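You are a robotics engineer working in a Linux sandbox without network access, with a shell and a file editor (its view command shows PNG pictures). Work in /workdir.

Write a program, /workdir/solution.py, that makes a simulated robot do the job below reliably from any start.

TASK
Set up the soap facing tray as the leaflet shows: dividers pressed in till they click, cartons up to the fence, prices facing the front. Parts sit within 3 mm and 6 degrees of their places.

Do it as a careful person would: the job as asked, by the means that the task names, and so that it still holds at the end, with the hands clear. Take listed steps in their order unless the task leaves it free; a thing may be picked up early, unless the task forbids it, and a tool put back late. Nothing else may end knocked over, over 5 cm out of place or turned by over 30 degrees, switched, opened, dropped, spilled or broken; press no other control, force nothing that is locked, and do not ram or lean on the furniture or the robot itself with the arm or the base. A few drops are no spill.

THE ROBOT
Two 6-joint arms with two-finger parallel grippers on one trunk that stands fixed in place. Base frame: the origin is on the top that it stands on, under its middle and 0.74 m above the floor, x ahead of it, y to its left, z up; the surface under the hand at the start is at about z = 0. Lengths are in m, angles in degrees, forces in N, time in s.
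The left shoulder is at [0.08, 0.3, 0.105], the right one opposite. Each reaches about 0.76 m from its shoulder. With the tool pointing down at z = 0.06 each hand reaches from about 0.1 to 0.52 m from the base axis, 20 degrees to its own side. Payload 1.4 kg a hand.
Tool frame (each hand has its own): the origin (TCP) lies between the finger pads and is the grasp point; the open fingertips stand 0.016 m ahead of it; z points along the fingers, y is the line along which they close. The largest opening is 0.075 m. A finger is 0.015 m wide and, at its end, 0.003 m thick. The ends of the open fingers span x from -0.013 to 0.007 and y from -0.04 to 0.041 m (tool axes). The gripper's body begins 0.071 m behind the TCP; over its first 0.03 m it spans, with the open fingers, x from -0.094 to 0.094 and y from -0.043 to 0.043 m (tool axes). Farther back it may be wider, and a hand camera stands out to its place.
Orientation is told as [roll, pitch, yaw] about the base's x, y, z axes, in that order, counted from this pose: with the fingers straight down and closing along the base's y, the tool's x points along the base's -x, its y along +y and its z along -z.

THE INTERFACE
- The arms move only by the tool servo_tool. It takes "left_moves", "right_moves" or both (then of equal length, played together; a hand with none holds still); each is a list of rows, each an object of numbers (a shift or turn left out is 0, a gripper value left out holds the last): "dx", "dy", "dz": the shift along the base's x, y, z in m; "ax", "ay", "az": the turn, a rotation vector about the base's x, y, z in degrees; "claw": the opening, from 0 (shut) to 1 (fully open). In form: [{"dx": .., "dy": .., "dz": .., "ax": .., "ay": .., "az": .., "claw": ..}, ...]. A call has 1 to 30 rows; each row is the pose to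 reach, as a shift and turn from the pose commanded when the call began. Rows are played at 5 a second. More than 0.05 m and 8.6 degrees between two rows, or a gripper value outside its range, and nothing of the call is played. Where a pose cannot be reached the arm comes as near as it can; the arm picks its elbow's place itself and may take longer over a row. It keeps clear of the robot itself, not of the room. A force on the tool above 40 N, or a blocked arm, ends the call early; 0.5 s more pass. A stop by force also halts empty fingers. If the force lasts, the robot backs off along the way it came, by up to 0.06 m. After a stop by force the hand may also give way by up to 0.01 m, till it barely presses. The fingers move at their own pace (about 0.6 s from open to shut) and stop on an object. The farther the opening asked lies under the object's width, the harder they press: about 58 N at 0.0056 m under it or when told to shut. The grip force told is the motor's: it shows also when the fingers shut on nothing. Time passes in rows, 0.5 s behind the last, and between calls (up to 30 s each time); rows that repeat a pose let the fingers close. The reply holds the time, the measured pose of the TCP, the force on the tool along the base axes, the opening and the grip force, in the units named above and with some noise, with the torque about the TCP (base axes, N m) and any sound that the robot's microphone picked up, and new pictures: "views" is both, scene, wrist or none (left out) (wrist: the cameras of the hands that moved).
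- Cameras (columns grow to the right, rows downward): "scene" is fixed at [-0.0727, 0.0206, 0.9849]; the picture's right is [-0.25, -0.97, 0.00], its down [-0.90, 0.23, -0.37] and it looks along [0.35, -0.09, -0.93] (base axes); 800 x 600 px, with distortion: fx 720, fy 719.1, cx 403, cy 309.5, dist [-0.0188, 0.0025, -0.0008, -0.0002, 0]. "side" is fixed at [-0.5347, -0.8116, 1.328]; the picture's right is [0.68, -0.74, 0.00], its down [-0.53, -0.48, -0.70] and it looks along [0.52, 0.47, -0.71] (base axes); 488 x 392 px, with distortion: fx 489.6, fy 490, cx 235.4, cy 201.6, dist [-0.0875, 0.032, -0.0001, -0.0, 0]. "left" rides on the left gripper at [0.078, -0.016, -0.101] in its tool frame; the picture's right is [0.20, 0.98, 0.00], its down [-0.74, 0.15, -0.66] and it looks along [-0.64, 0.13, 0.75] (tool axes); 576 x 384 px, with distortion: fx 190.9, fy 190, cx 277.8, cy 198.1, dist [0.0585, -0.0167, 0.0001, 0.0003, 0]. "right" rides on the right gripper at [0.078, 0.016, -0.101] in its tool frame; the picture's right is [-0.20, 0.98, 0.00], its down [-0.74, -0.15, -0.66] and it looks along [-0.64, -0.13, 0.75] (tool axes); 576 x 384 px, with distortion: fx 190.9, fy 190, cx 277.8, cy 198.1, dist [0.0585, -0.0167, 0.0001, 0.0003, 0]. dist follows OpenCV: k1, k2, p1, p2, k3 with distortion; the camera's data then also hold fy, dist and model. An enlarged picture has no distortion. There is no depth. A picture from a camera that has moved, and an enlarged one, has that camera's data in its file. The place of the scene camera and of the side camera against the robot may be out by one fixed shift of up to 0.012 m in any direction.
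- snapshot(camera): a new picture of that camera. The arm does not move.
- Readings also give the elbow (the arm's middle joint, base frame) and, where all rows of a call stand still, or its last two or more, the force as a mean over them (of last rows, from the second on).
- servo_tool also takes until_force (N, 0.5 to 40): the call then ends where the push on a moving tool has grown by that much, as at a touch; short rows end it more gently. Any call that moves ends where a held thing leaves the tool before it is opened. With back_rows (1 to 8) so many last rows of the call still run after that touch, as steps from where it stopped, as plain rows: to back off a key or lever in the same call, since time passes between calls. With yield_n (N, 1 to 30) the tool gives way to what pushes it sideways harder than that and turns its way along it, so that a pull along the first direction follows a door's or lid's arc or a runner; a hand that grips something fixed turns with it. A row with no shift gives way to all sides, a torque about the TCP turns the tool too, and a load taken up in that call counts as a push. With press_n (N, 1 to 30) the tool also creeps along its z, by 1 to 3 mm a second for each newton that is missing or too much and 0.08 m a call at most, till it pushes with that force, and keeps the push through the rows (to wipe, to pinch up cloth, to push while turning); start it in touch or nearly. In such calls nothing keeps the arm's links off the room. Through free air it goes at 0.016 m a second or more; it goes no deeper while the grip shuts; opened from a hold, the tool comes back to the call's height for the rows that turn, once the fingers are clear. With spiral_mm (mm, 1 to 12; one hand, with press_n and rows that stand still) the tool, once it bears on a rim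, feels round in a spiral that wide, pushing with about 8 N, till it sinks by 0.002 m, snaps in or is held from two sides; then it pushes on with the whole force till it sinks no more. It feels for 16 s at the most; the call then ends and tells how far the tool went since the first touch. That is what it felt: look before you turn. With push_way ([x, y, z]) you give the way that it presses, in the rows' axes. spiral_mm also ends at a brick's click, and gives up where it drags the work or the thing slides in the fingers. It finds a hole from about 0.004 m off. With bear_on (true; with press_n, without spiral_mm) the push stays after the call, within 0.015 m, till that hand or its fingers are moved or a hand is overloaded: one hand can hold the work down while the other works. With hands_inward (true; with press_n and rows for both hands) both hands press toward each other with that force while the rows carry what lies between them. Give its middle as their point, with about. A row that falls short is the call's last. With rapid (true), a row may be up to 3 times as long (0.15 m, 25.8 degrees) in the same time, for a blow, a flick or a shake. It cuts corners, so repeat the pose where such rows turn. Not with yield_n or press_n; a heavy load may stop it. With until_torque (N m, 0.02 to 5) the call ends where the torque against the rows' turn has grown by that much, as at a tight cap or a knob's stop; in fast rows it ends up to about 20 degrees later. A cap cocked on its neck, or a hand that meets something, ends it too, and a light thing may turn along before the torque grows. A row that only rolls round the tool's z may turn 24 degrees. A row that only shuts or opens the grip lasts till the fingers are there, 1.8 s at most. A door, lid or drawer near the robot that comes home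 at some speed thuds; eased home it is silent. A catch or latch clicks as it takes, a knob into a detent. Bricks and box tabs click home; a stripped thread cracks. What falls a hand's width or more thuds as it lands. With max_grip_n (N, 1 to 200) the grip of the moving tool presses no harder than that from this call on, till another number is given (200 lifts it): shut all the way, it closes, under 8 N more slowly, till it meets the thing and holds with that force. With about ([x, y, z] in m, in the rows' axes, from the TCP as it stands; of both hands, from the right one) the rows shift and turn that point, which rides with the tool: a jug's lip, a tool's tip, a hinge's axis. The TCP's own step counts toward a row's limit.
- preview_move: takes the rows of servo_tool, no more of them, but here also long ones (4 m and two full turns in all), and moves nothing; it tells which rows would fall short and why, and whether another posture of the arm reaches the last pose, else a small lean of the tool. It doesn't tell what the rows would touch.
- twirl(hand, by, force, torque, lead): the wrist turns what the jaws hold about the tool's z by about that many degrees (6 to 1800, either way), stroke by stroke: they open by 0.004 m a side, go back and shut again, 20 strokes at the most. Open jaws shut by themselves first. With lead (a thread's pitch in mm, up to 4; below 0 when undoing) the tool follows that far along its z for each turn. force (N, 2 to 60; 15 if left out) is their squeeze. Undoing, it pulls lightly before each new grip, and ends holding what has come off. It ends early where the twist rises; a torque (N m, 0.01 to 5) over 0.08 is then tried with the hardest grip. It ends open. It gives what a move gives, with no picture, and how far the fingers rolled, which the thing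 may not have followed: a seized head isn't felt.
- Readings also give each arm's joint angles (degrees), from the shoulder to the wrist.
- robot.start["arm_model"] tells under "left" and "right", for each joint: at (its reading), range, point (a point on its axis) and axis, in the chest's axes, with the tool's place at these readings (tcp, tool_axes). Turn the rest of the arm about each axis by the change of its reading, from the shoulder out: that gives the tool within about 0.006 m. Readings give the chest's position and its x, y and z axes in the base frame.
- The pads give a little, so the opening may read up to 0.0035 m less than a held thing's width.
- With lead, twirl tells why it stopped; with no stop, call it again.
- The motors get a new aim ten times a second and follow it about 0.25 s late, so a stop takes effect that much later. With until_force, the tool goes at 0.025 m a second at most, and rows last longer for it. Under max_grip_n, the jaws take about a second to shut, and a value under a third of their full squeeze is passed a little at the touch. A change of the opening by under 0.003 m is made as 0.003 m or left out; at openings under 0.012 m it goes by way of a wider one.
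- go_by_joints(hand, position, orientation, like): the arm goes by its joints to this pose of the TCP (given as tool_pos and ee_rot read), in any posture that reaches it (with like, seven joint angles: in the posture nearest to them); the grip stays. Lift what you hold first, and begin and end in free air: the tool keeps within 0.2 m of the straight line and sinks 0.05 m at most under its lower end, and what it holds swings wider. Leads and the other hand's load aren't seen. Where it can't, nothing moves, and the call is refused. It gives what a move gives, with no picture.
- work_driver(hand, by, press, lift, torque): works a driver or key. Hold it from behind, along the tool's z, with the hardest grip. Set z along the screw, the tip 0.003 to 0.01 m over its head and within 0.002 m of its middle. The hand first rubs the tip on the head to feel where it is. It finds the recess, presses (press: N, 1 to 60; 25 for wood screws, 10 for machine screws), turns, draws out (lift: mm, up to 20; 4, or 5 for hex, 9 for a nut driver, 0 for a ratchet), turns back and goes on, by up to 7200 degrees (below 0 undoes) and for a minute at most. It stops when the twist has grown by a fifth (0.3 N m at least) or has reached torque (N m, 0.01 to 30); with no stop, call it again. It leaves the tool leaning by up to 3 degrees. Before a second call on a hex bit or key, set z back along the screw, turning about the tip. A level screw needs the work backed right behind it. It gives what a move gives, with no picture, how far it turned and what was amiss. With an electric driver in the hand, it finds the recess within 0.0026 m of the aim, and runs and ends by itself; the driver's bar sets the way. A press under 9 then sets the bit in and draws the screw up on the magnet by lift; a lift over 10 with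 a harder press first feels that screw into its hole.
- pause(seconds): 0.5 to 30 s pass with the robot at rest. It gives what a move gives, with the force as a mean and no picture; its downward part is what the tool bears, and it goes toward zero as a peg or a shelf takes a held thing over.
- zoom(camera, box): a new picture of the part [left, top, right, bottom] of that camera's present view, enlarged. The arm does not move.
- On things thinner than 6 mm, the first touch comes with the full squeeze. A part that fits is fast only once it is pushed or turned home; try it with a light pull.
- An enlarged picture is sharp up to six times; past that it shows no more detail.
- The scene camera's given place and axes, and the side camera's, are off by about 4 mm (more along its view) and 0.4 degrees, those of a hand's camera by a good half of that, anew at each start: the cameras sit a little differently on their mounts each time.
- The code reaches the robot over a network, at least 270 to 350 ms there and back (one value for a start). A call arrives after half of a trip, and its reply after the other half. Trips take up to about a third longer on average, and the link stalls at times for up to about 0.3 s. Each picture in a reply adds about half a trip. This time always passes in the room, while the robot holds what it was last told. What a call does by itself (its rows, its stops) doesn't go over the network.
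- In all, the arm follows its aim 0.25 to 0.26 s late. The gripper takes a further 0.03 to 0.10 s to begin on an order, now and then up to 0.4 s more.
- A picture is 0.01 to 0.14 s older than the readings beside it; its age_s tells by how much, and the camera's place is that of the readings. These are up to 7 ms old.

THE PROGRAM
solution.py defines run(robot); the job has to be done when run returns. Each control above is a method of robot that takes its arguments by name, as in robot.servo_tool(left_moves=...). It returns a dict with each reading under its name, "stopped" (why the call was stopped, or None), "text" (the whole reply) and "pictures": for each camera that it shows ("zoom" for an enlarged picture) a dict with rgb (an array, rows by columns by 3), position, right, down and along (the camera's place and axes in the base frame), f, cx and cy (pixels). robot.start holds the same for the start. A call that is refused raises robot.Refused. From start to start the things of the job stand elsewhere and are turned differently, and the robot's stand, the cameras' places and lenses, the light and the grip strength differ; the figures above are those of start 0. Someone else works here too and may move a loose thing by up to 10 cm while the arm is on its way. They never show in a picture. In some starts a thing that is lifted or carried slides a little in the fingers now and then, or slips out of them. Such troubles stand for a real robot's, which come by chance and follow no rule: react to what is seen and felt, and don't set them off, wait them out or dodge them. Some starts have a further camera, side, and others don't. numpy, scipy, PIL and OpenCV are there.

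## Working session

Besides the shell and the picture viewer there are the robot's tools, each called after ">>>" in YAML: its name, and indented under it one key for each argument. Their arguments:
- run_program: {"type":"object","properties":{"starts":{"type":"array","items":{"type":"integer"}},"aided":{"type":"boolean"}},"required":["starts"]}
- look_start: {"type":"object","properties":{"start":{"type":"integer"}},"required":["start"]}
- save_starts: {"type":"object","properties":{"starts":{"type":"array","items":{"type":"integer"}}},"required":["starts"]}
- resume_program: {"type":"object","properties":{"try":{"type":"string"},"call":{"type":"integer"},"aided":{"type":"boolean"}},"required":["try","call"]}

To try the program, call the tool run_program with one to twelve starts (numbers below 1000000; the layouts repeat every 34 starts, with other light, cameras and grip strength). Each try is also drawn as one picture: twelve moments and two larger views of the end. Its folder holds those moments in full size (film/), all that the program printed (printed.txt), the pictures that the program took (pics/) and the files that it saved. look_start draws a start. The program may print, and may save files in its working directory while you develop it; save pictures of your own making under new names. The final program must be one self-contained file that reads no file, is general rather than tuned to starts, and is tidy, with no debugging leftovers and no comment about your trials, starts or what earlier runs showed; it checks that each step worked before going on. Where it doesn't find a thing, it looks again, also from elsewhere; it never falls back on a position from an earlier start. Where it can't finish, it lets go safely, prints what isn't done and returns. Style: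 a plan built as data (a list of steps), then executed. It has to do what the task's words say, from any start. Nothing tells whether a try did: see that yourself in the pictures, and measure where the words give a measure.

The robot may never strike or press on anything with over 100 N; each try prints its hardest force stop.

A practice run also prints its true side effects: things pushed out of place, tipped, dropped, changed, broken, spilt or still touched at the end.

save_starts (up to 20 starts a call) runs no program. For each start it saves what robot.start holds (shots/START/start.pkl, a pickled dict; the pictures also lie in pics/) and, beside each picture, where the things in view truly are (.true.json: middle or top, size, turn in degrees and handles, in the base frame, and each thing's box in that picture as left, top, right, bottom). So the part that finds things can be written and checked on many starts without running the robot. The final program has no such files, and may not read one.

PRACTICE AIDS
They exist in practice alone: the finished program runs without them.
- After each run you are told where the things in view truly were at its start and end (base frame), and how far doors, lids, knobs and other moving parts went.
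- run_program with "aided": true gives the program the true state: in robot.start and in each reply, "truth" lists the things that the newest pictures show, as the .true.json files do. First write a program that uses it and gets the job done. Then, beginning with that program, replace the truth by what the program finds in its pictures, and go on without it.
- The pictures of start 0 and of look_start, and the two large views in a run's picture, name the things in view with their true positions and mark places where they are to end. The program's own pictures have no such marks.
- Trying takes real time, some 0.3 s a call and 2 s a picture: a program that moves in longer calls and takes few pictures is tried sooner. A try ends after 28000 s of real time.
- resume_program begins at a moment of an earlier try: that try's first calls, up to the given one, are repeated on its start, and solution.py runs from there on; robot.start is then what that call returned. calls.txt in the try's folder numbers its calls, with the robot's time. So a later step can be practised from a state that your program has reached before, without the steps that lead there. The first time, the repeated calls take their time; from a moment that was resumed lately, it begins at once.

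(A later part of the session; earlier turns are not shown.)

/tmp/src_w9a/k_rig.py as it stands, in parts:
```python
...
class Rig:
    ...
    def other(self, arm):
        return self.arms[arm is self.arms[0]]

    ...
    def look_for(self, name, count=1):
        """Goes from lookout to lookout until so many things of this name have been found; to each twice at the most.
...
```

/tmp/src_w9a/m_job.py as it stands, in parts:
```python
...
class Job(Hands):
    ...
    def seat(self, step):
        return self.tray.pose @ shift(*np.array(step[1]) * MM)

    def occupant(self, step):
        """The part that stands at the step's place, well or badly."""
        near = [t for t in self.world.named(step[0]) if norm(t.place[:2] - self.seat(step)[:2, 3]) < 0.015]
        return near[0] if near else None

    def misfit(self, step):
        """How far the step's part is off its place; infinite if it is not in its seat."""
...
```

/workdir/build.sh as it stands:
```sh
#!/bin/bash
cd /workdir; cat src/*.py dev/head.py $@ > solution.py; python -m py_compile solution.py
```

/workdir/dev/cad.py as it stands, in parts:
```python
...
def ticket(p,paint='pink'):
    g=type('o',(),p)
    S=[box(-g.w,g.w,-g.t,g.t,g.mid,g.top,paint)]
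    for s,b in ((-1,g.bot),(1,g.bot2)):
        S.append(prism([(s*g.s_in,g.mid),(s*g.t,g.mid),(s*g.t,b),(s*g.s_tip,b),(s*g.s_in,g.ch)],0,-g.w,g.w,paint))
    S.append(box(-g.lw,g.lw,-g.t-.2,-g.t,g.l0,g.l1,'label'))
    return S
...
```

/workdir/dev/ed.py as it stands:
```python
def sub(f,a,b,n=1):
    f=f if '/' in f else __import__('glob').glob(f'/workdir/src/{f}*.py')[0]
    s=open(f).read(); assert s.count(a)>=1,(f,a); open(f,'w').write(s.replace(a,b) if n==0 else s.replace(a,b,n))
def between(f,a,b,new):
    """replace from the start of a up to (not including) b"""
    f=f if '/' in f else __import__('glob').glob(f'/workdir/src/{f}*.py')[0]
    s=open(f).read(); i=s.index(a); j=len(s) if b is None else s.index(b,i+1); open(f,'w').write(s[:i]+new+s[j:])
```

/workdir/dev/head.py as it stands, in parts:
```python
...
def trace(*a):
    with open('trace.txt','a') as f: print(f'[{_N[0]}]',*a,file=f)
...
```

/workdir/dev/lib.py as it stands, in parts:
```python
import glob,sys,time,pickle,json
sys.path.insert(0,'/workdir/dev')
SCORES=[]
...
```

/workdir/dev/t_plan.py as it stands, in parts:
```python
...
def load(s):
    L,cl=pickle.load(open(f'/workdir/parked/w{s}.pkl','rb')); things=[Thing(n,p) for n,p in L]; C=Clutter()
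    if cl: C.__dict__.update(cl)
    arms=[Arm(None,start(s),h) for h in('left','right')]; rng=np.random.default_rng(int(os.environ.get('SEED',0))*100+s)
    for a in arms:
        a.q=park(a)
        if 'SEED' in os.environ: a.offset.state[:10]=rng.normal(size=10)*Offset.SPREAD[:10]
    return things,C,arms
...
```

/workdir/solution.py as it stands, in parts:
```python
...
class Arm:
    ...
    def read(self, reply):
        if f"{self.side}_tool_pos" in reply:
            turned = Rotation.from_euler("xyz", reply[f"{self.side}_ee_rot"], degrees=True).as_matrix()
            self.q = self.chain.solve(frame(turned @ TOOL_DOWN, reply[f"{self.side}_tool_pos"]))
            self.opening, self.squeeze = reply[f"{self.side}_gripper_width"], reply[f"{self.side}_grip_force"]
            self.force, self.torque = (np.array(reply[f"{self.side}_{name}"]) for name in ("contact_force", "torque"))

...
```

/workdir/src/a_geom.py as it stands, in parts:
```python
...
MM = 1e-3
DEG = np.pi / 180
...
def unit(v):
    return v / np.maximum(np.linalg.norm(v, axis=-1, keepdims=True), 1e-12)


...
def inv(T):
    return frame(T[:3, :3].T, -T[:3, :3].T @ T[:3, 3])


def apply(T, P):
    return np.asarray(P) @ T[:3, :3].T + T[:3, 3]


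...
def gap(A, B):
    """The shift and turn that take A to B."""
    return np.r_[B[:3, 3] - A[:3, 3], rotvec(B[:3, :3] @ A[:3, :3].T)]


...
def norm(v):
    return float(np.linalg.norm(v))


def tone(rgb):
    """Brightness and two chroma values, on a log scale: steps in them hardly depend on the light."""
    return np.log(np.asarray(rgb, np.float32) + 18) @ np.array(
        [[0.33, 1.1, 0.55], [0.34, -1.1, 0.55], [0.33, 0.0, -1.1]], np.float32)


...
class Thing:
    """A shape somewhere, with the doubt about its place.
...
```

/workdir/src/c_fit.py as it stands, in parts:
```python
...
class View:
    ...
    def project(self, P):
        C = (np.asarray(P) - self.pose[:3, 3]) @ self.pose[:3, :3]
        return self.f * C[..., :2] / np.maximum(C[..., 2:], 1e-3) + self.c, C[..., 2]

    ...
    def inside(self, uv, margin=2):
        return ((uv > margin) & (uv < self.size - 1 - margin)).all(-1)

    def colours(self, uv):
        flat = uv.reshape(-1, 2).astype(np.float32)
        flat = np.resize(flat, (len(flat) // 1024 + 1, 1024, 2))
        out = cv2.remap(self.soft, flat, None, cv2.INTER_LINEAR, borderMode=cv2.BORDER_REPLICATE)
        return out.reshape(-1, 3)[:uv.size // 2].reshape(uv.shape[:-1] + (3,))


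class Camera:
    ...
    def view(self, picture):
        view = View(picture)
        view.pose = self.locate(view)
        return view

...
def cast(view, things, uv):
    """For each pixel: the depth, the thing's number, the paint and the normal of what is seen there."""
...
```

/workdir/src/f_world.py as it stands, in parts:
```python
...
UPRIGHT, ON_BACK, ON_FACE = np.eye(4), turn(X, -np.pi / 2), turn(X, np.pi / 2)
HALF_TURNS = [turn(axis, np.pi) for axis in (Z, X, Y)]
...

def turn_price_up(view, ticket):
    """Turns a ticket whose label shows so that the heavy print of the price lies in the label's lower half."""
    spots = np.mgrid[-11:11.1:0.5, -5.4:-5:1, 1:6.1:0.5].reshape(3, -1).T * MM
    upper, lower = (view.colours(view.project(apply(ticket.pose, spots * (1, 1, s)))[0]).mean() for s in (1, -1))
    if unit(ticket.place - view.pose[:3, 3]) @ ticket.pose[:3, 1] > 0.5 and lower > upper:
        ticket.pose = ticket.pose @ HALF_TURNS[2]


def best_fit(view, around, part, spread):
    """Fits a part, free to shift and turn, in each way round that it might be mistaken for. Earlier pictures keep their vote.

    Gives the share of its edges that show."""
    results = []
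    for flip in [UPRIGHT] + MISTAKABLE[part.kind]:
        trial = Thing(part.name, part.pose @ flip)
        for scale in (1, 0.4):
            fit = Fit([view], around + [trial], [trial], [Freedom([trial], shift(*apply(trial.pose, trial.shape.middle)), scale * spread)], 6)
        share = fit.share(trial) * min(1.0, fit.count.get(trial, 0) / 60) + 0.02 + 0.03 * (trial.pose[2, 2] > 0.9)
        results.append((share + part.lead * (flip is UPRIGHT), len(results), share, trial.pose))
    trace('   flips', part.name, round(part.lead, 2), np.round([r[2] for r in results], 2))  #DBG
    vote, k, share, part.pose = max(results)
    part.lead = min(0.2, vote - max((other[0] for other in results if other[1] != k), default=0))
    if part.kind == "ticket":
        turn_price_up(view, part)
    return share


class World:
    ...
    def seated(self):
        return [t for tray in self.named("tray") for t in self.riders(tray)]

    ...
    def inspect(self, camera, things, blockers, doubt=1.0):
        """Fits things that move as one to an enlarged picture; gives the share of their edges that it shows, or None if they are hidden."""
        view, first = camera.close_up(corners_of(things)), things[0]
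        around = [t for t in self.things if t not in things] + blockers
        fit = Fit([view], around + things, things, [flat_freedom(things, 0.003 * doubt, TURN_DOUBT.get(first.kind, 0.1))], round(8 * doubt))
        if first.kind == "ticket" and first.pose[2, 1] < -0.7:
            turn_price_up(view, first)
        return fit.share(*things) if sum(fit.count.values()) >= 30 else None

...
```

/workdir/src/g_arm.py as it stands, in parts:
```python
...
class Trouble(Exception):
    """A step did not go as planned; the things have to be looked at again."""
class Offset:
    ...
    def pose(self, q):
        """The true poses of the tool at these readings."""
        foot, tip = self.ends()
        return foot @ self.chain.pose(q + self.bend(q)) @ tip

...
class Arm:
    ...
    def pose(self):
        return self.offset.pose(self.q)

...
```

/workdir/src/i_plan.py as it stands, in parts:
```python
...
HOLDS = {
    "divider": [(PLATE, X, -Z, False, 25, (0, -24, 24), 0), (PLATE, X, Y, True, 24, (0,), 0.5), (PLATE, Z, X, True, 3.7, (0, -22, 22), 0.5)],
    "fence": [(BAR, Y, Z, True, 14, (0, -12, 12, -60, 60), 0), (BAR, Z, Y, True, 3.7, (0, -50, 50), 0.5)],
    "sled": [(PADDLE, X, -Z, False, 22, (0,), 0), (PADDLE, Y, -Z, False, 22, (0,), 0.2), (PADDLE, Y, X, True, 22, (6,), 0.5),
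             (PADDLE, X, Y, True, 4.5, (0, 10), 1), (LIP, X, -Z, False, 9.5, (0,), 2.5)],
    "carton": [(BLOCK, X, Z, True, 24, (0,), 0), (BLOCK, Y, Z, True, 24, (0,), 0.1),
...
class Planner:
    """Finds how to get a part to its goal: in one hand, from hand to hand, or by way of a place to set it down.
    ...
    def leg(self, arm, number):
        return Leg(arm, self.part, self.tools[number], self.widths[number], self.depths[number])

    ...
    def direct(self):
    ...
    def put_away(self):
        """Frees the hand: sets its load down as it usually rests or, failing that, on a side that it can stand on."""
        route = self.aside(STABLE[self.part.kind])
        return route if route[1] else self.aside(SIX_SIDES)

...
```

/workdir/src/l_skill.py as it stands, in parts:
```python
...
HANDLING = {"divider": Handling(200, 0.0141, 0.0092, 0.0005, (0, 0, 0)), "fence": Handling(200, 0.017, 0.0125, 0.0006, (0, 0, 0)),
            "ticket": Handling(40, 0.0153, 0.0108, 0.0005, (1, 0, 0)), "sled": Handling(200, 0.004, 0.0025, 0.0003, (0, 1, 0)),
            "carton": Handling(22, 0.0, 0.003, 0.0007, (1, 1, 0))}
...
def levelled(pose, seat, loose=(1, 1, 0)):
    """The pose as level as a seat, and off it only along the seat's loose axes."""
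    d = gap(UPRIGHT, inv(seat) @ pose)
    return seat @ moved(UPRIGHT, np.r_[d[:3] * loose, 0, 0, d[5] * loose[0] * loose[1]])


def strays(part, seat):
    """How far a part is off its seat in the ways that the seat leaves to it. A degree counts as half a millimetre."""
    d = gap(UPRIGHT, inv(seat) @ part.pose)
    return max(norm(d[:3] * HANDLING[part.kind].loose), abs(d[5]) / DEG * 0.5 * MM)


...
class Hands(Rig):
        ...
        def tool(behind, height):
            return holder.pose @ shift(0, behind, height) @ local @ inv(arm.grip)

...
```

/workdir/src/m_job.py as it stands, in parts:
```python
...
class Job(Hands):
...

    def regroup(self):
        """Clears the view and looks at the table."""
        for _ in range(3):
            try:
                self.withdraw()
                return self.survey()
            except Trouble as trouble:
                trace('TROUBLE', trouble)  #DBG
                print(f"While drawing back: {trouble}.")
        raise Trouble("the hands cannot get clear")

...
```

```bash
cd /workdir; export OMP_NUM_THREADS=1; for a in '021_start1 732 729' '021_start1 972 970' '021_start2 397 393' '021_start2 501 497'; do echo "== $a"; python3 dev/t_survey.py "$a" 2>&1 | cut -c1-150; done
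```

```text
== 021_start1 732 729
   seated tray 0.74 0.2 [-0.1  0.2  0.6] 
   review stand 0.45 161 [0.3 0. ]
   review rail 0.48 189 [-0.8 -0.5]
   seated sled 0.6 0.2 [-0.  -0.1 -8.5] 
   seated sled 0.75 0.2 [-0.3  0.2  3.8] 
   seated sled 0.68 0.2 [-0.2  0.1 -4.7] 
   seated pink carton 0.85 0.2 [-0.1  0.1 -8.8] 
   seated pink ticket 0.74 0.2 [-0.1 -0.1 17.7] 
   seated green carton 0.83 0.2 [-0.1  0.3 -0.5] 
   seated green ticket 0.6 0.2 [-0.4  0.1  2.9] 
   seated yellow carton 0.82 0.2 [-0.2  0.1 -1.5] 
   seated yellow ticket 0.97 0.2 [-0.3 -0.1  5.5] 
   seated fence 0.37 0.2 [0.2 0.4 1.5] 
0.7 s 1 zooms
yellow ticket [ 0.34 -0.11  0.03] [0.07 0.03 1.  ]
== 021_start1 972 970
   seated tray 0.83 0.2 [-0.   0.2 -0.8] 
   review stand 0.48 161 [0.3 0.1]
   review rail 0.49 189 [-0.8 -0.3]
   seated sled 0.72 0.2 [-0.3  0.2 -1.8] 
   seated sled 0.81 0.39 [-0.2  0.1 -1.8] 
   seated sled 0.74 0.23 [-0.1  0.  -0.2] 
   seated pink carton 0.98 0.2 [-0.1  0.1 -8.7] 
   seated pink carton 0.79 0.2 [ 0.   0.3 -4.4] 
   seated pink ticket 0.72 0.2 [-0.1 -0.2 -1.4] 
   seated green carton 0.59 0.2 [-0.2  0.3  7.7] 
   seated green carton 1.0 0.2 [-0.  -0.1  6.4] 
   seated green ticket 0.57 0.2 [0.2 0.2 0.1] 
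   seated yellow carton 0.89 0.2 [-0.3 -0.1 -5.9] 
   seated yellow ticket 0.75 0.2 [  0.6   0.1 -25.7] 
   seated fence 0.63 0.2 [0.1 0.3 2.3] 
0.8 s 1 zooms
yellow carton [ 0.36 -0.11  0.06] [-0.01 -0.05  1.  ]
== 021_start2 397 393
   seated tray 0.83 0.2 [ 0.1 -0.   0.2] 
   review rail 0.12 119 [0.3 0. ]
   seated rail 0.57 0.2 [0.1 0.  0.5] 
   seated fence 1.0 0.2 [-0.  -0.4 -1. ] 
   seated sled 0.44 0.2 [0.1 0.1 1. ] 
   seated sled 0.51 0.2 [ 0.1  0.4 12.6] 
   seated sled 0.78 0.2 [0.1 0.1 6.4] 
   seated pink ticket 0.78 0.2 [-0.2  0.2 -1.4] 
0.6 s 2 zooms
pink ticket [0.32 0.15 0.06] [-0.41 -0.01  0.91]
== 021_start2 501 497
   seated tray 0.82 0.2 [ 0.1 -0.   0. ] 
   review rail 0.18 119 [ 1.  -0.2]
   seated rail 0.65 0.2 [0.1 0.1 0.8] 
   seated fence 0.99 0.2 [-0.1 -0.2 -0.1] 
   seated sled 0.67 0.2 [ 0.1  0.  -5.7] 
   seated sled 0.6 0.2 [0.1 0.1 4.1] 
   seated sled 0.77 0.2 [0.  0.2 3.6] 
   seated pink ticket 0.6 0.2 [ 2.2 -0.   2.9] 
   seated green ticket 0.98 0.2 [-0.1 -0.2  1.6] 
0.6 s 2 zooms
green ticket [0.32 0.09 0.04] [-0.01  0.06  1.  ]
```

```bash
cd /workdir; sed -n '/^class Planner/,$p' src/i_plan.py
```

```text
class Planner:
    """Finds how to get a part to its goal: in one hand, from hand to hand, or by way of a place to set it down.

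    A route is a price and the legs to go next. An eager planner also takes a part where there is hardly room for that."""

    GAPS, RELEASE = (0.009, 0.0055, 0.0028), 0.0035

    def __init__(self, arms, things, clutter, tried, part, goal, eager=False):
        self.arms, self.clutter, self.tried, self.part, self.eager = arms, clutter, tried, part, eager
        self.things = [t for t in things if t is not part]
        held = [(inv(arm.grip), arm.leg.width, arm.leg.depth, 0) for arm in arms if arm.load is part]
        self.tools, self.widths, self.depths, self.prices = (np.array(column) for column in zip(*grasps(part.kind, eager), *held))
        self.goals = [goal] + [goal @ T for T in ALIKE[part.kind]]
        self.held, self.in_place = bool(held), not held and not part.astray and any(is_near(part.pose, g) for g in self.goals)
        self.rise_in, self.rise_out = (0.04, 0.04) if self.in_place else (self.rise(part.pose), self.rise(goal))

    def variant(self, part, goal, without=()):
        return Planner(self.arms, [t for t in self.things if t not in without], self.clutter, self.tried, part, goal)

    def rise(self, pose):
        """How far the part has to go straight up from a pose to be clear of its neighbours."""
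        heights = np.arange(0.03, 0.121, 0.006)
        tight = clearances(placed(lifted(pose, heights), part_skin(self.part.name)), self.things, 0.015).min(1) < 0.0135
        return heights[min(np.flatnonzero(tight).max(initial=-1) + 1, len(heights) - 1)]

    def stand(self, arm, pose, rise, gap, among=True):
        """The price of each grasp for coming straight down on the part at a pose; infinite where it cannot be done."""
        prices, tools, eager = np.full(len(self.tools), np.inf), pose @ self.tools, self.eager and pose is self.part.pose
        some = np.flatnonzero((tools[:, 2, 2] < -np.cos(56 * DEG)) & (np.abs(tools[:, 2, 1]) < (0.75 if eager else 0.42)) & among)
        if not len(some):
            return prices
        path = lifted(tools[some], np.linspace(0, rise, 4))
        ends, margin = arm.joints(path[:, ::3])
        margin = margin.min(1)
        for width in set(self.widths[some]):
            alike = (self.widths[some] == width) & (margin > 2.5 * DEG)
            points, need = hand_skin(arm.sign, round(opened(width, gap) / MM))
            own = slack(path[alike], points, need, [Thing(self.part.name, pose)], 0.006, False).min(1, initial=1)
            room = slack(path[alike], points, need, self.things + FIXTURES, 0.006).min(1, initial=1)
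            room = np.min([room, np.where((some[alike] == len(self.tools) - 1) & self.held, 1, own),
                           own_room(arm, ends[alike], points[points[:, 2] < -0.04]).min(1, initial=1) / 4], axis=0)
            lean = np.arccos(np.clip(-tools[some[alike], 2, 2], -1, 1))
            price = (0.3 * (lean / (30 * DEG)) ** 2 + 1.5 * np.exp(-margin[alike] / (5 * DEG)) + 1.5 * np.exp(-room.clip(0) / (1.5 * MM)) - room.clip(max=0) / MM
                     + self.clutter.price(placed(path[alike, 0], points[::5])))
            prices[some[alike]] = np.where(room > (-2.5 if eager else -0.3) * MM, price, np.inf)
        return prices

    def failed(self, arm, pose):
        """What each grasp costs more for being like one that has failed this hand at that place."""
        extra = np.zeros(len(self.tools))
        for other, kind, tool in self.tried:
            if other is arm and kind == self.part.kind:
                off = pose @ self.tools - tool
                extra += 1.2 * np.exp(-np.abs(off[:, :3, :3]).sum((1, 2)) ** 2 - (off[:, :3, 3] ** 2).sum(1) / 0.03 ** 2)
        return extra

    @cached_property
    def takes(self):
        """For each arm, gap and grasp: the price of taking the part where it is."""
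        if self.held:
            return {arm: np.where((np.arange(len(self.tools)) == len(self.tools) - 1) & (arm.load is self.part), 0, np.inf)[None]
                    for arm in self.arms}
        return {arm: np.array([self.stand(arm, self.part.pose, self.rise_in, gap) + 0.5 * k for k, gap in enumerate(self.GAPS[:2 + self.eager])])
                + self.prices + self.failed(arm, self.part.pose) for arm in self.arms}

    @cached_property
    def puts(self):
        """For each arm, goal and grasp: the price of putting the part there."""
        return {arm: np.array([self.stand(arm, goal, self.rise_out, self.RELEASE) + self.failed(arm, goal)
                               + (np.inf if self.in_place and not is_near(self.part.pose, goal) else 0) for goal in self.goals])
                for arm in self.arms}

    def leg(self, arm, number):
        return Leg(arm, self.part, self.tools[number], self.widths[number], self.depths[number])

    def first_leg(self, arm, number):
        leg = self.leg(arm, number)
        leg.gap, leg.rise_in = self.GAPS[self.takes[arm][:, number].argmin()], self.rise_in
        return leg

    def has_way_out(self, leg, pose, rise):
        """Whether the hand can get up from over the part at this pose, without the part and with it."""
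        q = leg.arm.joints(moved(pose @ leg.tool, Z * rise))[0]
        movers = (Mover(leg.arm, self.things + [Thing(self.part.name, pose)], opened(leg.width, self.RELEASE)),
                  Mover(leg.arm, self.things, leg.width, self.part, inv(leg.tool)))
        return all(mover.raised(q) is not None for mover in movers[:2 - self.in_place])

    def can_start(self, leg):
        return self.held or self.has_way_out(leg, self.part.pose, self.rise_in)

    def ends_at_goal(self, leg, number):
        leg.to, leg.rise_out = self.goals[self.puts[leg.arm][:, number].argmin()], self.rise_out
        leg.holder, leg.is_last = next(t for t in self.things if t.name == "tray"), True
        return self.has_way_out(leg, leg.to, leg.rise_out)

    @cached_property
    def direct(self):
        options = sorted((price, k, number) for k, arm in enumerate(self.arms)
                         for number, price in enumerate(self.takes[arm].min(0) + self.puts[arm].min(0)) if price < np.inf)
        for price, k, number in options[:8]:
            leg = self.first_leg(self.arms[k], number)
            leg.in_place = self.in_place
            if self.can_start(leg) and self.ends_at_goal(leg, number):
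                return price, [leg]
        return NO_ROUTE

    # -- by way of a place to set the part down

    def free_poses(self, rests, towards):
        """Ways to set the part on the table with room round it: for each turn, the best few places well apart."""
        spots = np.mgrid[0.13:0.52:0.015, -0.45:0.46:0.015, 0:1].reshape(3, -1).T
        room = np.minimum(clearances(spots + 0.004 * Z, self.things + FIXTURES, 0.05), self.clutter.distance(spots))
        spots, poses = spots[room > 0.026], []
        for rest, yaw in product(resting(self.part.name, *rests) if len(spots) else (), np.arange(0, 360, 30) * DEG):
            pose = turn(Z, yaw) @ rest
            points = spots[:, None] + apply(pose, part_skin(self.part.name)[::3]) * (1, 1, 0) + 0.004 * Z
            room = np.minimum(clearances(points, self.things + FIXTURES, 0.04), self.clutter.distance(points)).min(1)
            worth = np.where(room > 0.014, room - 0.08 * np.linalg.norm(spots[:, :2] - towards, axis=1), -np.inf)
            for _ in range(5):
                if worth.max() > -np.inf:
                    poses.append(moved(pose, spots[worth.argmax()]))
                    worth[np.linalg.norm(spots - spots[worth.argmax()], axis=1) < 0.09] = -np.inf
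        return poses

    def free_slots(self):
        """The poses that the part can have in empty slots, each with its holder."""
        slots = empty_slots(self.part.name, self.things + [self.part, Thing(self.part.name, self.goals[0])])
        return [(pose @ T, holder) for pose, holder in slots for T in [UPRIGHT] + ALIKE[self.part.kind]]

    def set_downs(self, places):
        """For each place that a hand can bring the part to: the price and the leg."""
        takes, routes = [self.takes[arm].min(0) for arm in self.arms], []
        for pose, holder in places:
            prices = np.array([p + self.failed(arm, pose) + self.stand(arm, pose, 0.036, self.RELEASE, p < p.min() + 1.5)
                               for arm, p in zip(self.arms, takes)])
            if prices.min() < np.inf:
                k, number = np.unravel_index(prices.argmin(), prices.shape)
                leg = self.first_leg(self.arms[k], number)
                leg.to, leg.holder = pose, holder
                routes.append((prices.min() + 1.5, [leg]))
        return routes

    def can_set_down(self, leg):
        leg.rise_out = self.rise(leg.to)
        return self.can_start(leg) and self.has_way_out(leg, leg.to, leg.rise_out)

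    @cached_property
    def stations(self):
        poses = self.free_poses(STABLE[self.part.kind], (0.28, self.goals[0][1, 3] / 2))
        return self.set_downs([(pose, None) for pose in poses] + self.free_slots())

    def by_station(self, then):
        """Sets the part down, so that it can go on from there "direct" or "hand_to_hand"."""
        def outlook(pose):
            puts = [self.puts[arm].min(0) for arm in self.arms]
            if then == "direct":
                return min((p + self.prices + self.stand(arm, pose, 0.036, self.GAPS[0], p < p.min() + 0.8)).min() for arm, p in zip(self.arms, puts))
            return min((self.prices + self.stand(arm, pose, 0.036, self.GAPS[0], (self.prices < 0.01) & (p.min() < np.inf))).min() + p.min()
                       for arm, p in zip(self.arms, puts[::-1]))

        best = NO_ROUTE
        options = sorted((price + outlook(legs[0].to), k) for k, (price, legs) in enumerate(self.stations))
        for hope, k in options[:8]:
            price, legs = self.stations[k]
            if hope + (0.3 if then == "direct" else 2.5) < best[0] and self.can_set_down(legs[0]):
                best = cheapest(best, (price + getattr(self.variant(Thing(self.part.name, legs[0].to), self.goals[0]), then)[0], legs))
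        return best

    def aside(self, rests, avoid=()):
        """Sets the part down anywhere that is well away from some places."""
        places = [(pose, None) for pose in self.free_poses(rests, self.part.place[:2])] + self.free_slots()
        routes = self.set_downs([(pose, holder) for pose, holder in places if all(norm(pose[:2, 3] - p[:2]) > 0.15 for p in avoid)])
        return next((route for route in sorted(routes, key=lambda route: route[0])[:12] if self.can_set_down(route[1][0])), NO_ROUTE)

    def put_away(self):
        """Frees the hand: sets its load down as it usually rests or, failing that, on a side that it can stand on."""
        route = self.aside(STABLE[self.part.kind])
        return route if route[1] else self.aside(SIX_SIDES)

    # -- from hand to hand

    def pair_room(self, giver, a, taker, b):
        """The least room between the two hands, while one comes in and the other backs off."""
        steps = np.array([shift(0, 0, -d) for d in (0, 0.012, 0.025, 0.045)])
        giving, taking = (round(opened(self.widths[k], 0.006) / MM) for k in (a, b))
        rooms = [slack(self.tools[k] @ steps, *hand_skin(arm.sign, opening), [Thing("hand", self.tools[j], hand_shape(other.sign, span))], 0.012, False)
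                 for arm, k, opening, other, j, span in ((taker, b, taking, giver, a, round(self.widths[a] / MM)),
                                                         (giver, a, giving, taker, b, round(self.widths[b] / MM)))]
        return np.min(rooms)

    def meeting(self, giving, taking):
        """The part's pose in the air at which both hands hold it most easily, and its price."""
        rng, best = np.random.default_rng(0), None
        for spread in (None, 0.25, 0.1):
            if spread is None:
                poses = np.tile(np.eye(4), (5000, 1, 1))
                poses[:, :3, :3] = Rotation.from_quat(rng.normal(size=(5000, 4))).as_matrix()
                poses[:, :3, 3] = rng.uniform((0.2, -0.15, 0.11), (0.4, 0.15, 0.22), (5000, 3))
            else:
                poses = np.array([moved(pose, rng.normal(size=6) * spread * (0.1, 0.1, 0.1, 1, 1, 1)) for pose in best for _ in range(100)] + list(best))
            prices = 5 * np.abs(poses[:, 2, 3] - 0.13)
            for leg in (giving, taking):
                q, margin = leg.arm.joints(np.stack([poses @ leg.tool, poses @ leg.tool @ shift(0, 0, -0.05)]))
                margin = margin.min(0)
                prices += np.exp(-(margin - 6 * DEG).clip(-0.5) / (8 * DEG)) + 0.2 * (q[0, :, 4] - np.pi / 2) ** 2 + 0.15 * q[0, :, 3] ** 2
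            order = np.argsort(prices)[:25]
            poses, prices = poses[order], prices[order]
            for leg in (giving, taking):
                tools = poses @ leg.tool
                mover = Mover(leg.arm, self.things, leg.width, self.part, inv(leg.tool))
                low = placed(tools, mover.points)[..., 2].min(1)
                prices += 60 * (mover.HIGH - low).clip(0) + 200 * (mover.WIDE - mover.room(leg.arm.joints(tools)[0]))
            best = poses[np.argsort(prices)[:5]]
        giver = giving.arm.body(giving.arm.joints(best[0] @ giving.tool)[0], giving.width)
        q, margin = taking.arm.joints(best[0] @ taking.tool @ shift(0, 0, -0.05))
        apart = Mover(taking.arm, giver, taking.width).room(q[None])[0]
        return best[0], prices.min() if apart > 0.008 and margin > 3 * DEG else np.inf

    @cached_property
    def hand_to_hand(self):
        options = []
        for giver, taker in (self.arms, self.arms[::-1]):
            takes, puts = self.takes[giver].min(0), self.puts[taker].min(0) + self.prices
            pairs = sorted((takes[a] + puts[b], a, b) for a in np.argsort(takes)[:60] for b in np.argsort(puts)[:60]
                           if takes[a] + puts[b] < np.inf and self.tools[a, :3, 2] @ self.tools[b, :3, 2] < np.cos(65 * DEG))
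            for price, a, b in pairs[:120]:
                room = self.pair_room(giver, a, taker, b)
                if room > 0:
                    options.append((price + 2 * np.exp(-room / (3 * MM)) + 1.5, len(options), giver, a, taker, b))
        best, failures = NO_ROUTE, {}
        for price, _, giver, a, taker, b in sorted(options):
            kin = (giver, *np.sign(np.rint(self.tools[[a, b], :3, 1])).ravel())
            if price + 0.5 > best[0] or failures.get(kin, 0) >= 3:
                continue
            failures[kin] = failures.get(kin, 0) + 1
            giving, taking = self.first_leg(giver, a), self.leg(taker, b)
            giving.to, extra = self.meeting(giving, taking)
            if price + extra < best[0] and extra < 4 and self.can_start(giving) and self.ends_at_goal(taking, b):
                best = price + extra, [giving, taking]
        return best

    # -- the choice

    def best(self):
        """The simplest route that is good enough, or else the cheapest."""
        best = self.direct
        for other, enough in ((lambda: self.by_station("direct"), 3.5), (lambda: self.hand_to_hand, 4.5),
                              (lambda: self.by_station("hand_to_hand"), 6.5)):
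            if best[0] > enough and not self.in_place:
                best = cheapest(best, other())
        return best

    def make_room(self, loose):
        """Moves a loose neighbour that keeps the hands from the part."""
        near = sorted((t for t in loose if t in self.things and norm(t.place - self.part.place) < 0.15), key=lambda t: norm(t.place - self.part.place))
        for count in (1, 2, 3):
            options = []
            for group in combinations(near[:4], count):
                freed = self.variant(self.part, self.goals[0], group)
                options.append((min(prices.min() for prices in freed.takes.values()), len(options), freed, group))
            for hope, _, freed, group in sorted(options)[:2]:
                price = freed.best()[0] if hope < 2 else np.inf
                for thing in group if price < np.inf else ():
                    around = Planner(self.arms, self.things + [self.part], self.clutter, self.tried, thing, moved(thing.pose, Z))
                    extra, legs = around.aside(STABLE[thing.kind], [self.part.place])
                    if legs:
                        return price + count * extra, legs
        return NO_ROUTE

    def route(self, loose):
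        best = self.best()
        if best[0] > 6.5 and not self.held and not self.eager:
            best = cheapest(best, self.make_room(loose))
        return self.put_away() if best[0] == np.inf and self.held else best
```

```bash
cd /workdir; export OMP_NUM_THREADS=1; ls /tmp/label_*; ls runs | tail -12; (timeout 500 python3 dev/t_label.py 019_start7 016_start7 & timeout 500 python3 dev/t_label.py 021_start2 021_start2; wait); cat > /tmp/q.py <<'EOF'
import pickle,glob,numpy as np
np.set_printoptions(linewidth=200,suppress=True,precision=2)
for f in sorted(glob.glob('/tmp/label_*.pkl')):
    out,ims=pickle.load(open(f,'rb')); a=np.array(sorted(set(out)))
    if not len(a): print(f,'none'); continue
    for s in (-1,1):
        b=a[np.sign(a[:,0])==s]
        if len(b): print(f,s,len(b),'busy',np.percentile(b[:,1],[0,5,50,95,100]),'p70',np.percentile(b[:,2],[0,5,50,95,100]),'lo',np.nanpercentile(b[:,6],[0,5,50,95,100]))
    if 'start2' in f: print(a[np.argsort(a[:,1])[:25]])
EOF
python3 /tmp/q.py
```

```text
/tmp/label_016_start8.pkl
/tmp/label_021_start1.pkl
015_start0
015_start8
016_start7
016_start8
017_start1
017_start3
018_start5
018_start7
019_start7
020_start0
021_start1
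021_start2
/tmp/label_016_start8.pkl -1 34 busy [0.23 0.25 0.38 0.5  0.53] p70 [0.26 0.33 0.49 0.73 0.85] lo [-0.56 -0.5  -0.39 -0.3  -0.29]
/tmp/label_019_start7.pkl -1 4 busy [0.19 0.2  0.23 0.36 0.38] p70 [0.24 0.26 0.34 0.52 0.55] lo [-0.42 -0.4  -0.25 -0.24 -0.24]
/tmp/label_021_start1.pkl -1 105 busy [0.15 0.19 0.4  0.51 0.57] p70 [0.22 0.26 0.57 0.83 0.95] lo [-0.59 -0.47 -0.41 -0.18 -0.14]
/tmp/label_021_start2.pkl -1 30 busy [0.01 0.01 0.16 0.46 0.49] p70 [0.01 0.01 0.24 0.72 0.76] lo [-0.46 -0.42 -0.26 -0.05 -0.05]
/tmp/label_021_start2.pkl 1 2 busy [0.42 0.42 0.46 0.5  0.5 ] p70 [0.56 0.57 0.69 0.81 0.82] lo [-0.39 -0.38 -0.37 -0.36 -0.36]
[[ -0.78   0.01   0.01   2.82   2.97   1.    -0.05 525.  ]
 [ -0.75   0.01   0.01   2.67   2.69   1.    -0.05 504.  ]
 [ -0.81   0.01   0.01   2.8    3.09   1.    -0.06 527.  ]
 [ -0.74   0.01   0.01   3.32   3.38   0.63    nan 503.  ]
 [ -0.74   0.01   0.01   3.32   3.38   0.63    nan 503.  ]
 [ -0.74   0.01   0.01   3.22   3.51   0.9   -0.06 524.  ]
 [ -0.74   0.01   0.01   2.72   2.45   1.    -0.07 506.  ]
 [ -0.27   0.1    0.13   1.23   1.24   1.    -0.18 361.  ]
 [ -0.49   0.12   0.18   0.62   1.37   0.91  -0.28 736.  ]
 [ -0.53   0.14   0.2    0.67   1.38   0.92  -0.27 733.  ]
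 [ -0.5    0.15   0.21   0.64   1.41   0.64    nan 778.  ]
 [ -0.5    0.15   0.21   0.64   1.41   0.64    nan 778.  ]
 [ -0.73   0.15   0.21   1.09   1.44   1.    -0.23 432.  ]
 [ -0.5    0.16   0.24   0.64   1.41   0.66    nan 754.  ]
 [ -0.5    0.16   0.24   0.64   1.41   0.66    nan 754.  ]
 [ -0.75   0.17   0.24   1.14   1.48   1.    -0.23 434.  ]
 [ -0.48   0.17   0.24   1.24   1.29   1.    -0.26 359.  ]
 [ -0.79   0.24   0.35   1.46   1.82   1.    -0.29 400.  ]
 [ -0.25   0.27   0.36   2.67   0.75   1.    -0.23 368.  ]
 [ -0.26   0.28   0.38   2.65   0.75   1.    -0.23 371.  ]
 [ -0.26   0.29   0.4    2.67   0.76   1.    -0.24 375.  ]
 [ -0.45   0.36   0.56   2.66   1.19   1.    -0.39 361.  ]
 [ -0.7    0.36   0.56   1.84   2.88   1.    -0.42 343.  ]
 [ -0.65   0.39   0.65   3.19   2.07   1.    -0.46 465.  ]
 [  0.98   0.42   0.56   3.17   3.14   1.    -0.39 559.  ]]
```

```bash
cd /workdir; cat > /tmp/p.py <<'EOF'
import sys; sys.path.insert(0,'/workdir/dev')
from ed import *
between('f_','def turn_price_up','def best_fit','''def print_vote(view, around, ticket):
    """How well the face that a ticket turns to the camera agrees with its pose, from -1.5 to 1.5.

    Only the label has print, and the heavy print of the price lies in its lower half."""
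    front = unit(ticket.place - view.pose[:3, 3]) @ ticket.pose[:3, 1]
    spots = np.mgrid[-13.5:14:1.5, :1, -6:6.1:1].transpose(1, 2, 3, 0)[:, 0] * MM - 5.3 * MM * np.sign(front) * Y
    uv = view.project(apply(ticket.pose, spots))[0]
    seen = (cast(view, [ticket] + around, uv.reshape(-1, 2))[1] == 0).reshape(uv.shape[:2]) & view.inside(uv)
    seen, bright = seen & seen[:, ::-1], tone(view.colours(uv))[..., 0]
    if abs(front) < 0.25 or (seen[1:] & seen[:-1]).mean() < 0.25:
        return 0.0
    printed = np.clip((np.abs(np.diff(bright, axis=0))[seen[1:] & seen[:-1]].mean() - 0.055) / 0.035, -1, 1)
    upright = np.tanh((bright - bright[:, ::-1])[:, 6:][seen[:, 6:]].mean() / 0.12)
    return printed + 0.5 * upright if front > 0 else -printed


''')
sub('f_','''        results.append((share + part.lead * (flip is UPRIGHT), len(results), share, trial.pose))
    trace('   flips', part.name, round(part.lead, 2), np.round([r[2] for r in results], 2))  #DBG''','''        vote = share + part.lead * (flip is UPRIGHT) + (0.18 * print_vote(view, around, trial) if part.kind == "ticket" else 0)
        results.append((vote, len(results), share, trial.pose))
    trace('   flips', part.name, round(part.lead, 2), np.round([r[2] for r in results], 2), np.round([r[0] for r in results], 2))  #DBG''')
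sub('f_','''    if part.kind == "ticket":
        turn_price_up(view, part)
    return share''','''    return share''')
sub('f_','''            turn_price_up(view, first)
''','''            first.pose = max((first.pose, first.pose @ HALF_TURNS[2]), key=lambda pose: print_vote(view, around, Thing(first.name, pose)))
''')
sub('l_','''    """How far a part is off its seat in the ways that the seat leaves to it. A degree counts as half a millimetre."""
    d = gap(UPRIGHT, inv(seat) @ part.pose)
    return max(norm(d[:3] * HANDLING[part.kind].loose), abs(d[5]) / DEG * 0.5 * MM)''','''    """How far a part is off its seat in the ways that the seat leaves to it. A degree counts as half a millimetre."""
    d = gap(UPRIGHT, inv(seat) @ levelled(part.pose, seat, HANDLING[part.kind].loose))
    return max(norm(d[:3]), abs(d[5]) / DEG * 0.5 * MM)''')
between('m_','    def route(self','    def regroup','''    def blockers(self, step):
        """The parts of later steps that stand in this step's lane, where its part has to come down."""
        later = [other for other in self.steps[self.steps.index(step) + 1:] if other[0] == step[0] and other[1][0] == step[1][0]]
        return [self.occupant(other) for other in later if self.misfit(other) < np.inf and self.misfit(step) == np.inf]

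    def route(self, step):
        """The legs that bring the step nearer to being done. What has fallen on the tray goes first, then what blocks the lane."""
        self.look_for("tray")
        blockers = self.blockers(step)
        placed = [self.occupant(other) for other in self.steps if other != step and self.misfit(other) < 0.01 and self.occupant(other) not in blockers]
        self.look_for(step[0], 1 + sum(part.name == step[0] for part in placed))
        loose = [t for t in self.world.things if t.kind in HOLDS and t not in placed]
        wanted = blockers or [t for t in loose if t.name == step[0]]
        fallen = [t for t in self.world.seated() if t.astray and t in loose]
        parts = [arm.load for arm in self.arms if arm.load] or fallen + [t for t in wanted if self.occupant(step) in (None, t) and t not in fallen]
        planners = [Planner(self.arms, self.world.things, self.clutter, self.tried, part, self.seat(step), eager) for part in parts for eager in (False, True)]
        for planner in sorted(planners, key=lambda p: (p.part not in fallen, p.eager, p.eager or p.direct[0], norm(p.part.place - self.seat(step)[:3, 3]))):
            price, legs = planner.route(loose) if planner.part in wanted else planner.put_away()
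            if legs:
                trace('route', round(price, 1), legs[0].part.name, np.round(legs[0].part.place, 3), [(leg.arm.side, np.round(leg.tool[:3, 1:], 2).T.tolist()) for leg in legs], 'last' if legs[-1].is_last else np.round(legs[-1].to[:3, 3], 3), 'in place' * legs[0].in_place, 'EAGER' * planner.eager)  #DBG
                return legs
        self.world.suspects.update(parts)
        raise Trouble(f"no hand can bring the {step[0]} to its place")

''')
EOF
python3 /tmp/p.py; grep -n "def is_near" -A6 src/*.py; grep -n "^ALIKE\|^STABLE" -A2 src/*.py; export OMP_NUM_THREADS=1; (python3 dev/t_find.py 0 1 2 3 4 > /tmp/a.txt 2>&1 & python3 dev/t_find.py 5 6 7 8 10 > /tmp/b.txt 2>&1; wait); cut -c1-220 /tmp/a.txt /tmp/b.txt
```

```text
src/i_plan.py:65:def is_near(pose, seat):
src/i_plan.py-66-    """Whether a part stands in its seat but for a small shift or turn."""
src/i_plan.py-67-    d = gap(seat, pose)
src/i_plan.py-68-    return norm(d[:2]) < 0.012 and abs(d[2]) < 0.002 and norm(d[3:]) < 10 * DEG
src/i_plan.py-69-
src/i_plan.py-70-
src/i_plan.py-71-class Planner:
src/i_plan.py:21:ALIKE = {"divider": HALF_TURNS[:1], "fence": HALF_TURNS, "carton": HALF_TURNS[:1], "sled": [], "ticket": []}
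src/i_plan.py:22:STABLE = {"divider": [], "fence": [], "carton": [UPRIGHT], "sled": [UPRIGHT], "ticket": [ON_BACK]}
src/i_plan.py-23-NO_ROUTE = np.inf, None
src/i_plan.py-24-
0 12s 11 
1 11s 9 
2 11s 10 
3 11s 10 
4 11s 11 
green carton [1.17 1.25 1.25 1.27]; green ticket [1.28 1.29 1.31 1.33]; pink carton [1.16 1.2  1.23 1.3 ]; pink ticket [0.9  1.13 1.24 1.38]; rack [1.15 1.2  1.33 1.42]; rail [0.65 0.98 1.03 1.27]; sled [1.25 1.29 1.37 1
5 11s 12  MISS sled
6 11s 9 
7 12s 9 
8 10s 8 
10 11s 10 
green carton [1.13 1.26 1.29 1.29]; green ticket [1.15 1.2  1.28 1.33]; pink carton [1.25 1.29 1.29 1.32]; pink ticket [1.2  1.24 1.3  1.31]; rack [1.02 1.21 1.32 1.46]; rail [1.14 1.14 1.22 1.28]; sled [1.31 1.37 1.38 1
```

```bash
cd /workdir; ./build.sh; python3 -c "import ast;ast.parse(open('solution.py').read())"; cat dev/sum.sh
```

```text
#!/bin/bash
# short account of runs: dev/sum.sh 015
cd /workdir/runs
for d in $1*; do echo "## $d  $(tail -1 $d/trace.txt | cut -d']' -f1)] steps $(grep -c ===== $d/trace.txt) drops $(grep -c dropped $d/trace.txt) press $(grep -c press $d/trace.txt) rests $(grep -c rests $d/trace.txt) $(grep ===== $d/trace.txt | tail -1 | awk '{print $NF}')s"
grep -E 'TROUBLE|SLID|FAILED|STOP|FORGET|inspect|in place|thud' $d/trace.txt | cut -c1-${2:-150} | head -${3:-14}; grep -E 'Not done|Giving|Error' $d/printed.txt | head -3; done
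```

>>> run_program:
  starts: [2,9]
  aided: true

```text
start 2: the program ran to its end; ended at 1512 s after 799 calls; force stops 0; side effects: none; picture: runs/022_start2/film.png
truly, at the start (base frame, m): facing tray base middle [0.366, 0.085, 0.016], turned -91.0 degrees; pull sled middle [0.551, 0.488, 0.027], turned 94.0 degrees; pull sled middle [0.463, 0.372, 0.027], turned -98.0 degrees; pull sled middle [0.449, 0.283, 0.027], turned -67.0 degrees; front fence middle [0.489, 0.082, 0.023], turned -81.0 degrees; pink price ticket middle [0.341, -0.088, 0.005], turned -94.0 degrees; pink soap carton middle [0.251, -0.079, 0.036], turned -68.0 degrees; pink soap carton middle [0.577, -0.094, 0.036], turned 83.0 degrees; green price ticket middle [0.365, -0.291, 0.005], turned -88.0 degrees; green soap carton middle [0.507, -0.122, 0.036], turned -59.0 degrees; green soap carton middle [0.42, -0.119, 0.036], turned -112.0 degrees; yellow price ticket middle [0.168, 0.185, 0.005], turned 128.0 degrees; yellow soap carton middle [0.215, -0.222, 0.036], turned -65.0 degrees; yellow soap carton middle [0.36, -0.172, 0.036], turned -103.0 degrees; lane divider middle [0.298, 0.399, 0.033], turned -108.0 degrees; lane divider middle [0.286, 0.361, 0.033], turned -108.0 degrees
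truly, at the end (base frame, m): facing tray base middle [0.366, 0.085, 0.016], turned -91.0 degrees; pull sled middle [0.347, 0.156, 0.037], turned -91.0 degrees; pull sled middle [0.343, 0.086, 0.037], turned -91.0 degrees; pull sled middle [0.342, 0.016, 0.037], turned -91.0 degrees; front fence middle [0.316, 0.087, 0.028], turned -91.0 degrees; pink price ticket middle [0.317, 0.156, 0.04], turned -91.0 degrees; pink soap carton middle [0.338, 0.156, 0.05], turned -90.0 degrees; pink soap carton middle [0.371, 0.155, 0.05], turned -91.0 degrees; green price ticket middle [0.316, 0.088, 0.04], turned -91.0 degrees; green soap carton middle [0.367, 0.084, 0.05], turned -90.0 degrees; green soap carton middle [0.337, 0.086, 0.05], turned -92.0 degrees; yellow price ticket middle [0.314, 0.016, 0.04], turned -91.0 degrees; yellow soap carton middle [0.366, 0.015, 0.05], turned 89.0 degrees; yellow soap carton middle [0.334, 0.015, 0.05], turned -91.0 degrees; lane divider middle [0.368, 0.05, 0.033], turned -91.0 degrees; lane divider middle [0.366, -0.02, 0.033], turned -91.0 degrees

start 9: the program ran to its end; ended at 2054 s after 1116 calls; force stops 0; side effects: none; picture: runs/022_start9/film.png
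truly, at the start (base frame, m): facing tray base middle [0.389, -0.015, 0.016], turned -95.0 degrees; pull sled middle [0.476, 0.358, 0.027], turned -96.0 degrees; pull sled middle [0.403, 0.269, 0.027], turned -103.0 degrees; pull sled middle [0.432, 0.181, 0.027], turned -91.0 degrees; front fence middle [0.505, -0.01, 0.023], turned -90.0 degrees; pink price ticket middle [0.145, -0.04, 0.005], turned 56.0 degrees; pink soap carton middle [0.224, -0.211, 0.036], turned -96.0 degrees; pink soap carton middle [0.565, -0.139, 0.036], turned -87.0 degrees; green price ticket middle [0.183, 0.005, 0.005], turned -178.0 degrees; green soap carton middle [0.38, -0.304, 0.036], turned -83.0 degrees; green soap carton middle [0.391, -0.198, 0.036], turned -78.0 degrees; yellow price ticket middle [0.258, 0.104, 0.005], turned 170.0 degrees; yellow soap carton middle [0.289, -0.219, 0.036], turned -102.0 degrees; yellow soap carton middle [0.589, -0.274, 0.036], turned 71.0 degrees; lane divider middle [0.242, 0.323, 0.033], turned -83.0 degrees; lane divider middle [0.247, 0.284, 0.033], turned -83.0 degrees
truly, at the end (base frame, m): facing tray base middle [0.389, -0.015, 0.016], turned -95.0 degrees; pull sled middle [0.374, 0.057, 0.037], turned -95.0 degrees; pull sled middle [0.362, -0.083, 0.037], turned -96.0 degrees; pull sled middle [0.366, -0.013, 0.037], turned -94.0 degrees; front fence middle [0.339, -0.011, 0.028], turned -95.0 degrees; pink price ticket middle [0.344, 0.058, 0.04], turned -95.0 degrees; pink soap carton middle [0.365, 0.057, 0.05], turned -94.0 degrees; pink soap carton middle [0.397, 0.055, 0.05], turned -95.0 degrees; green price ticket middle [0.338, -0.012, 0.04], turned -95.0 degrees; green soap carton middle [0.359, -0.014, 0.05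], turned -95.0 degrees; green soap carton middle [0.391, -0.015, 0.05], turned -95.0 degrees; yellow price ticket middle [0.332, -0.081, 0.04], turned -95.0 degrees; yellow soap carton middle [0.352, -0.083, 0.05], turned -95.0 degrees; yellow soap carton middle [0.385, -0.085, 0.05], turned 85.0 degrees; lane divider middle [0.4, 0.089, 0.033], turned -94.0 degrees; lane divider middle [0.394, 0.02, 0.033], turned -95.0 degrees
At the divider: the divider has not clicked.
At the fence: the fence sticks in its guides.
At the fence: the fence sticks in its guides.
At the fence: the fence sticks in its guides.
```

```bash
cd /workdir; dev/sum.sh 022 170 30; grep -n "=====" runs/022_start9/trace.txt | cut -c1-100
```

```text
## 022_start2  [799] steps 21 drops 19 press 4 rests 0 1611s
[436] route 0.4 green ticket [0.324 0.088 0.04 ] [('left', [[0.0, 1.0, 0.0], [0.17, 0.0, -0.98], [-0.0, 0.0, 0.02]])] last in place 
## 022_start9  [1116] steps 26 drops 37 press 12 rests 0 2198s
[150] TROUBLE the divider has not clicked
[155] route 0.5 divider [0.395 0.018 0.033] [('right', [[-1.0, -0.0, -0.0], [0.0, 0.34, -0.94], [0.0, -0.0, 0.01]])] last in place 
[307] route 0.8 sled [ 0.365 -0.015  0.037] [('right', [[-0.0, -1.0, -0.0], [-0.34, 0.0, -0.94], [0.0, 0.05, 0.02]])] last in place 
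[343] SLID
[478] route 0.8 sled [0.369 0.056 0.037] [('left', [[0.0, 1.0, 0.0], [0.34, 0.0, -0.94], [-0.0, 0.05, 0.02]])] last in place 
[532] TROUBLE the fence sticks in its guides
[555] TROUBLE the fence sticks in its guides
[565] SLID
[578] TROUBLE the fence sticks in its guides
[585] SLID
[714] look l FAILED tra:0.78/243 sle:0.51/142 div:0.62/96 div:0.86/53 tic:0.28/116 hand [-1.1 -0.5 -0.6  0.1  0.  -0.2] grip [-0.5 -0.1 -0.1 -0.   0.2 -0.2]  true [  7.5 
[742] route 0.4 green ticket [ 0.338 -0.015  0.04 ] [('right', [[-0.0, -1.0, -0.0], [-0.17, 0.0, -0.98], [0.0, 0.0, 0.02]])] last in place 
[791] SLID
[818]    inspect sled 0.61 0.65 [-0.   0.2  1.6]  true [ 70.2 -20.6  37. ] tilt 0 est-true [-0.5  0.1 -0. ]
[818] FORGET sled
[855]    inspect sled 0.59 0.65 [-0.   0.2  1. ]  true [ 70.2 -20.6  37. ] tilt 0 est-true [-0.5  0.2 -0. ]
[855] FORGET sled
[888]    inspect sled 0.59 0.65 [0.1 0.1 1.4]  true [ 70.2 -20.6  37. ] tilt 0 est-true [-0.4  0.3 -0. ]
[888] FORGET sled
[888] route 0.7 green carton [ 0.358 -0.014  0.05 ] [('right', [[0.0, 1.0, 0.0], [0.34, 0.0, -0.94], [-0.0, 0.0, 0.03]])] last in place 
[926]    inspect sled 0.61 0.65 [-0.1  0.2  0.2]  true [ 70.2 -20.6  37. ] tilt 0 est-true [-0.5  0.1 -0. ]
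[926] FORGET sled
[1074] route 0.8 yellow carton [ 0.381 -0.086  0.05 ] [('right', [[1.0, 0.0, 0.0], [0.0, -0.17, -0.98], [0.0, 0.0, 0.03]])] last in place 
41:[35] ===== ('divider', (105, 3.4, 33)) 1 85
90:[85] ===== ('divider', (35, 3.4, 33)) 1 193
123:[121] ===== ('divider', (-35, 3.4, 33)) 1 273
153:[155] ===== ('divider', (-35, 3.4, 33)) 2 352
167:[174] ===== ('divider', (-105, 3.4, 33)) 1 396
198:[208] ===== ('sled', (70, -21, 37)) 1 480
254:[266] ===== ('sled', (0, -21, 37)) 1 588
294:[307] ===== ('sled', (0, -21, 37)) 2 656
316:[330] ===== ('sled', (-70, -21, 37)) 1 702
481:[478] ===== ('sled', (-70, -21, 37)) 2 953
504:[501] ===== ('fence', (0, -49.4, 27.5)) 1 998
541:[537] ===== ('fence', (0, -49.4, 27.5)) 2 1077
569:[560] ===== ('fence', (0, -49.4, 27.5)) 3 1128
598:[583] ===== ('fence', (0, -49.4, 27.5)) 4 1179
621:[604] ===== ('pink ticket', (-70, -49.4, 40)) 1 1225
708:[689] ===== ('green ticket', (0, -49.4, 40)) 1 1412
766:[742] ===== ('green ticket', (0, -49.4, 40)) 2 1541
788:[761] ===== ('yellow ticket', (70, -49.4, 40)) 1 1571
855:[818] ===== ('pink carton', (-70, -28, 50)) 1 1705
909:[855] ===== ('green carton', (0, -28, 50)) 1 1786
961:[888] ===== ('green carton', (0, -28, 50)) 2 1865
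1022:[926] ===== ('yellow carton', (70, -28, 50)) 1 1944
1062:[953] ===== ('pink carton', (-70, 3.4, 50)) 1 1995
1116:[994] ===== ('green carton', (0, 3.4, 50)) 1 2071
1179:[1039] ===== ('yellow carton', (70, 3.4, 50)) 1 2141
1227:[1074] ===== ('yellow carton', (70, 3.4, 50)) 2 2198
```

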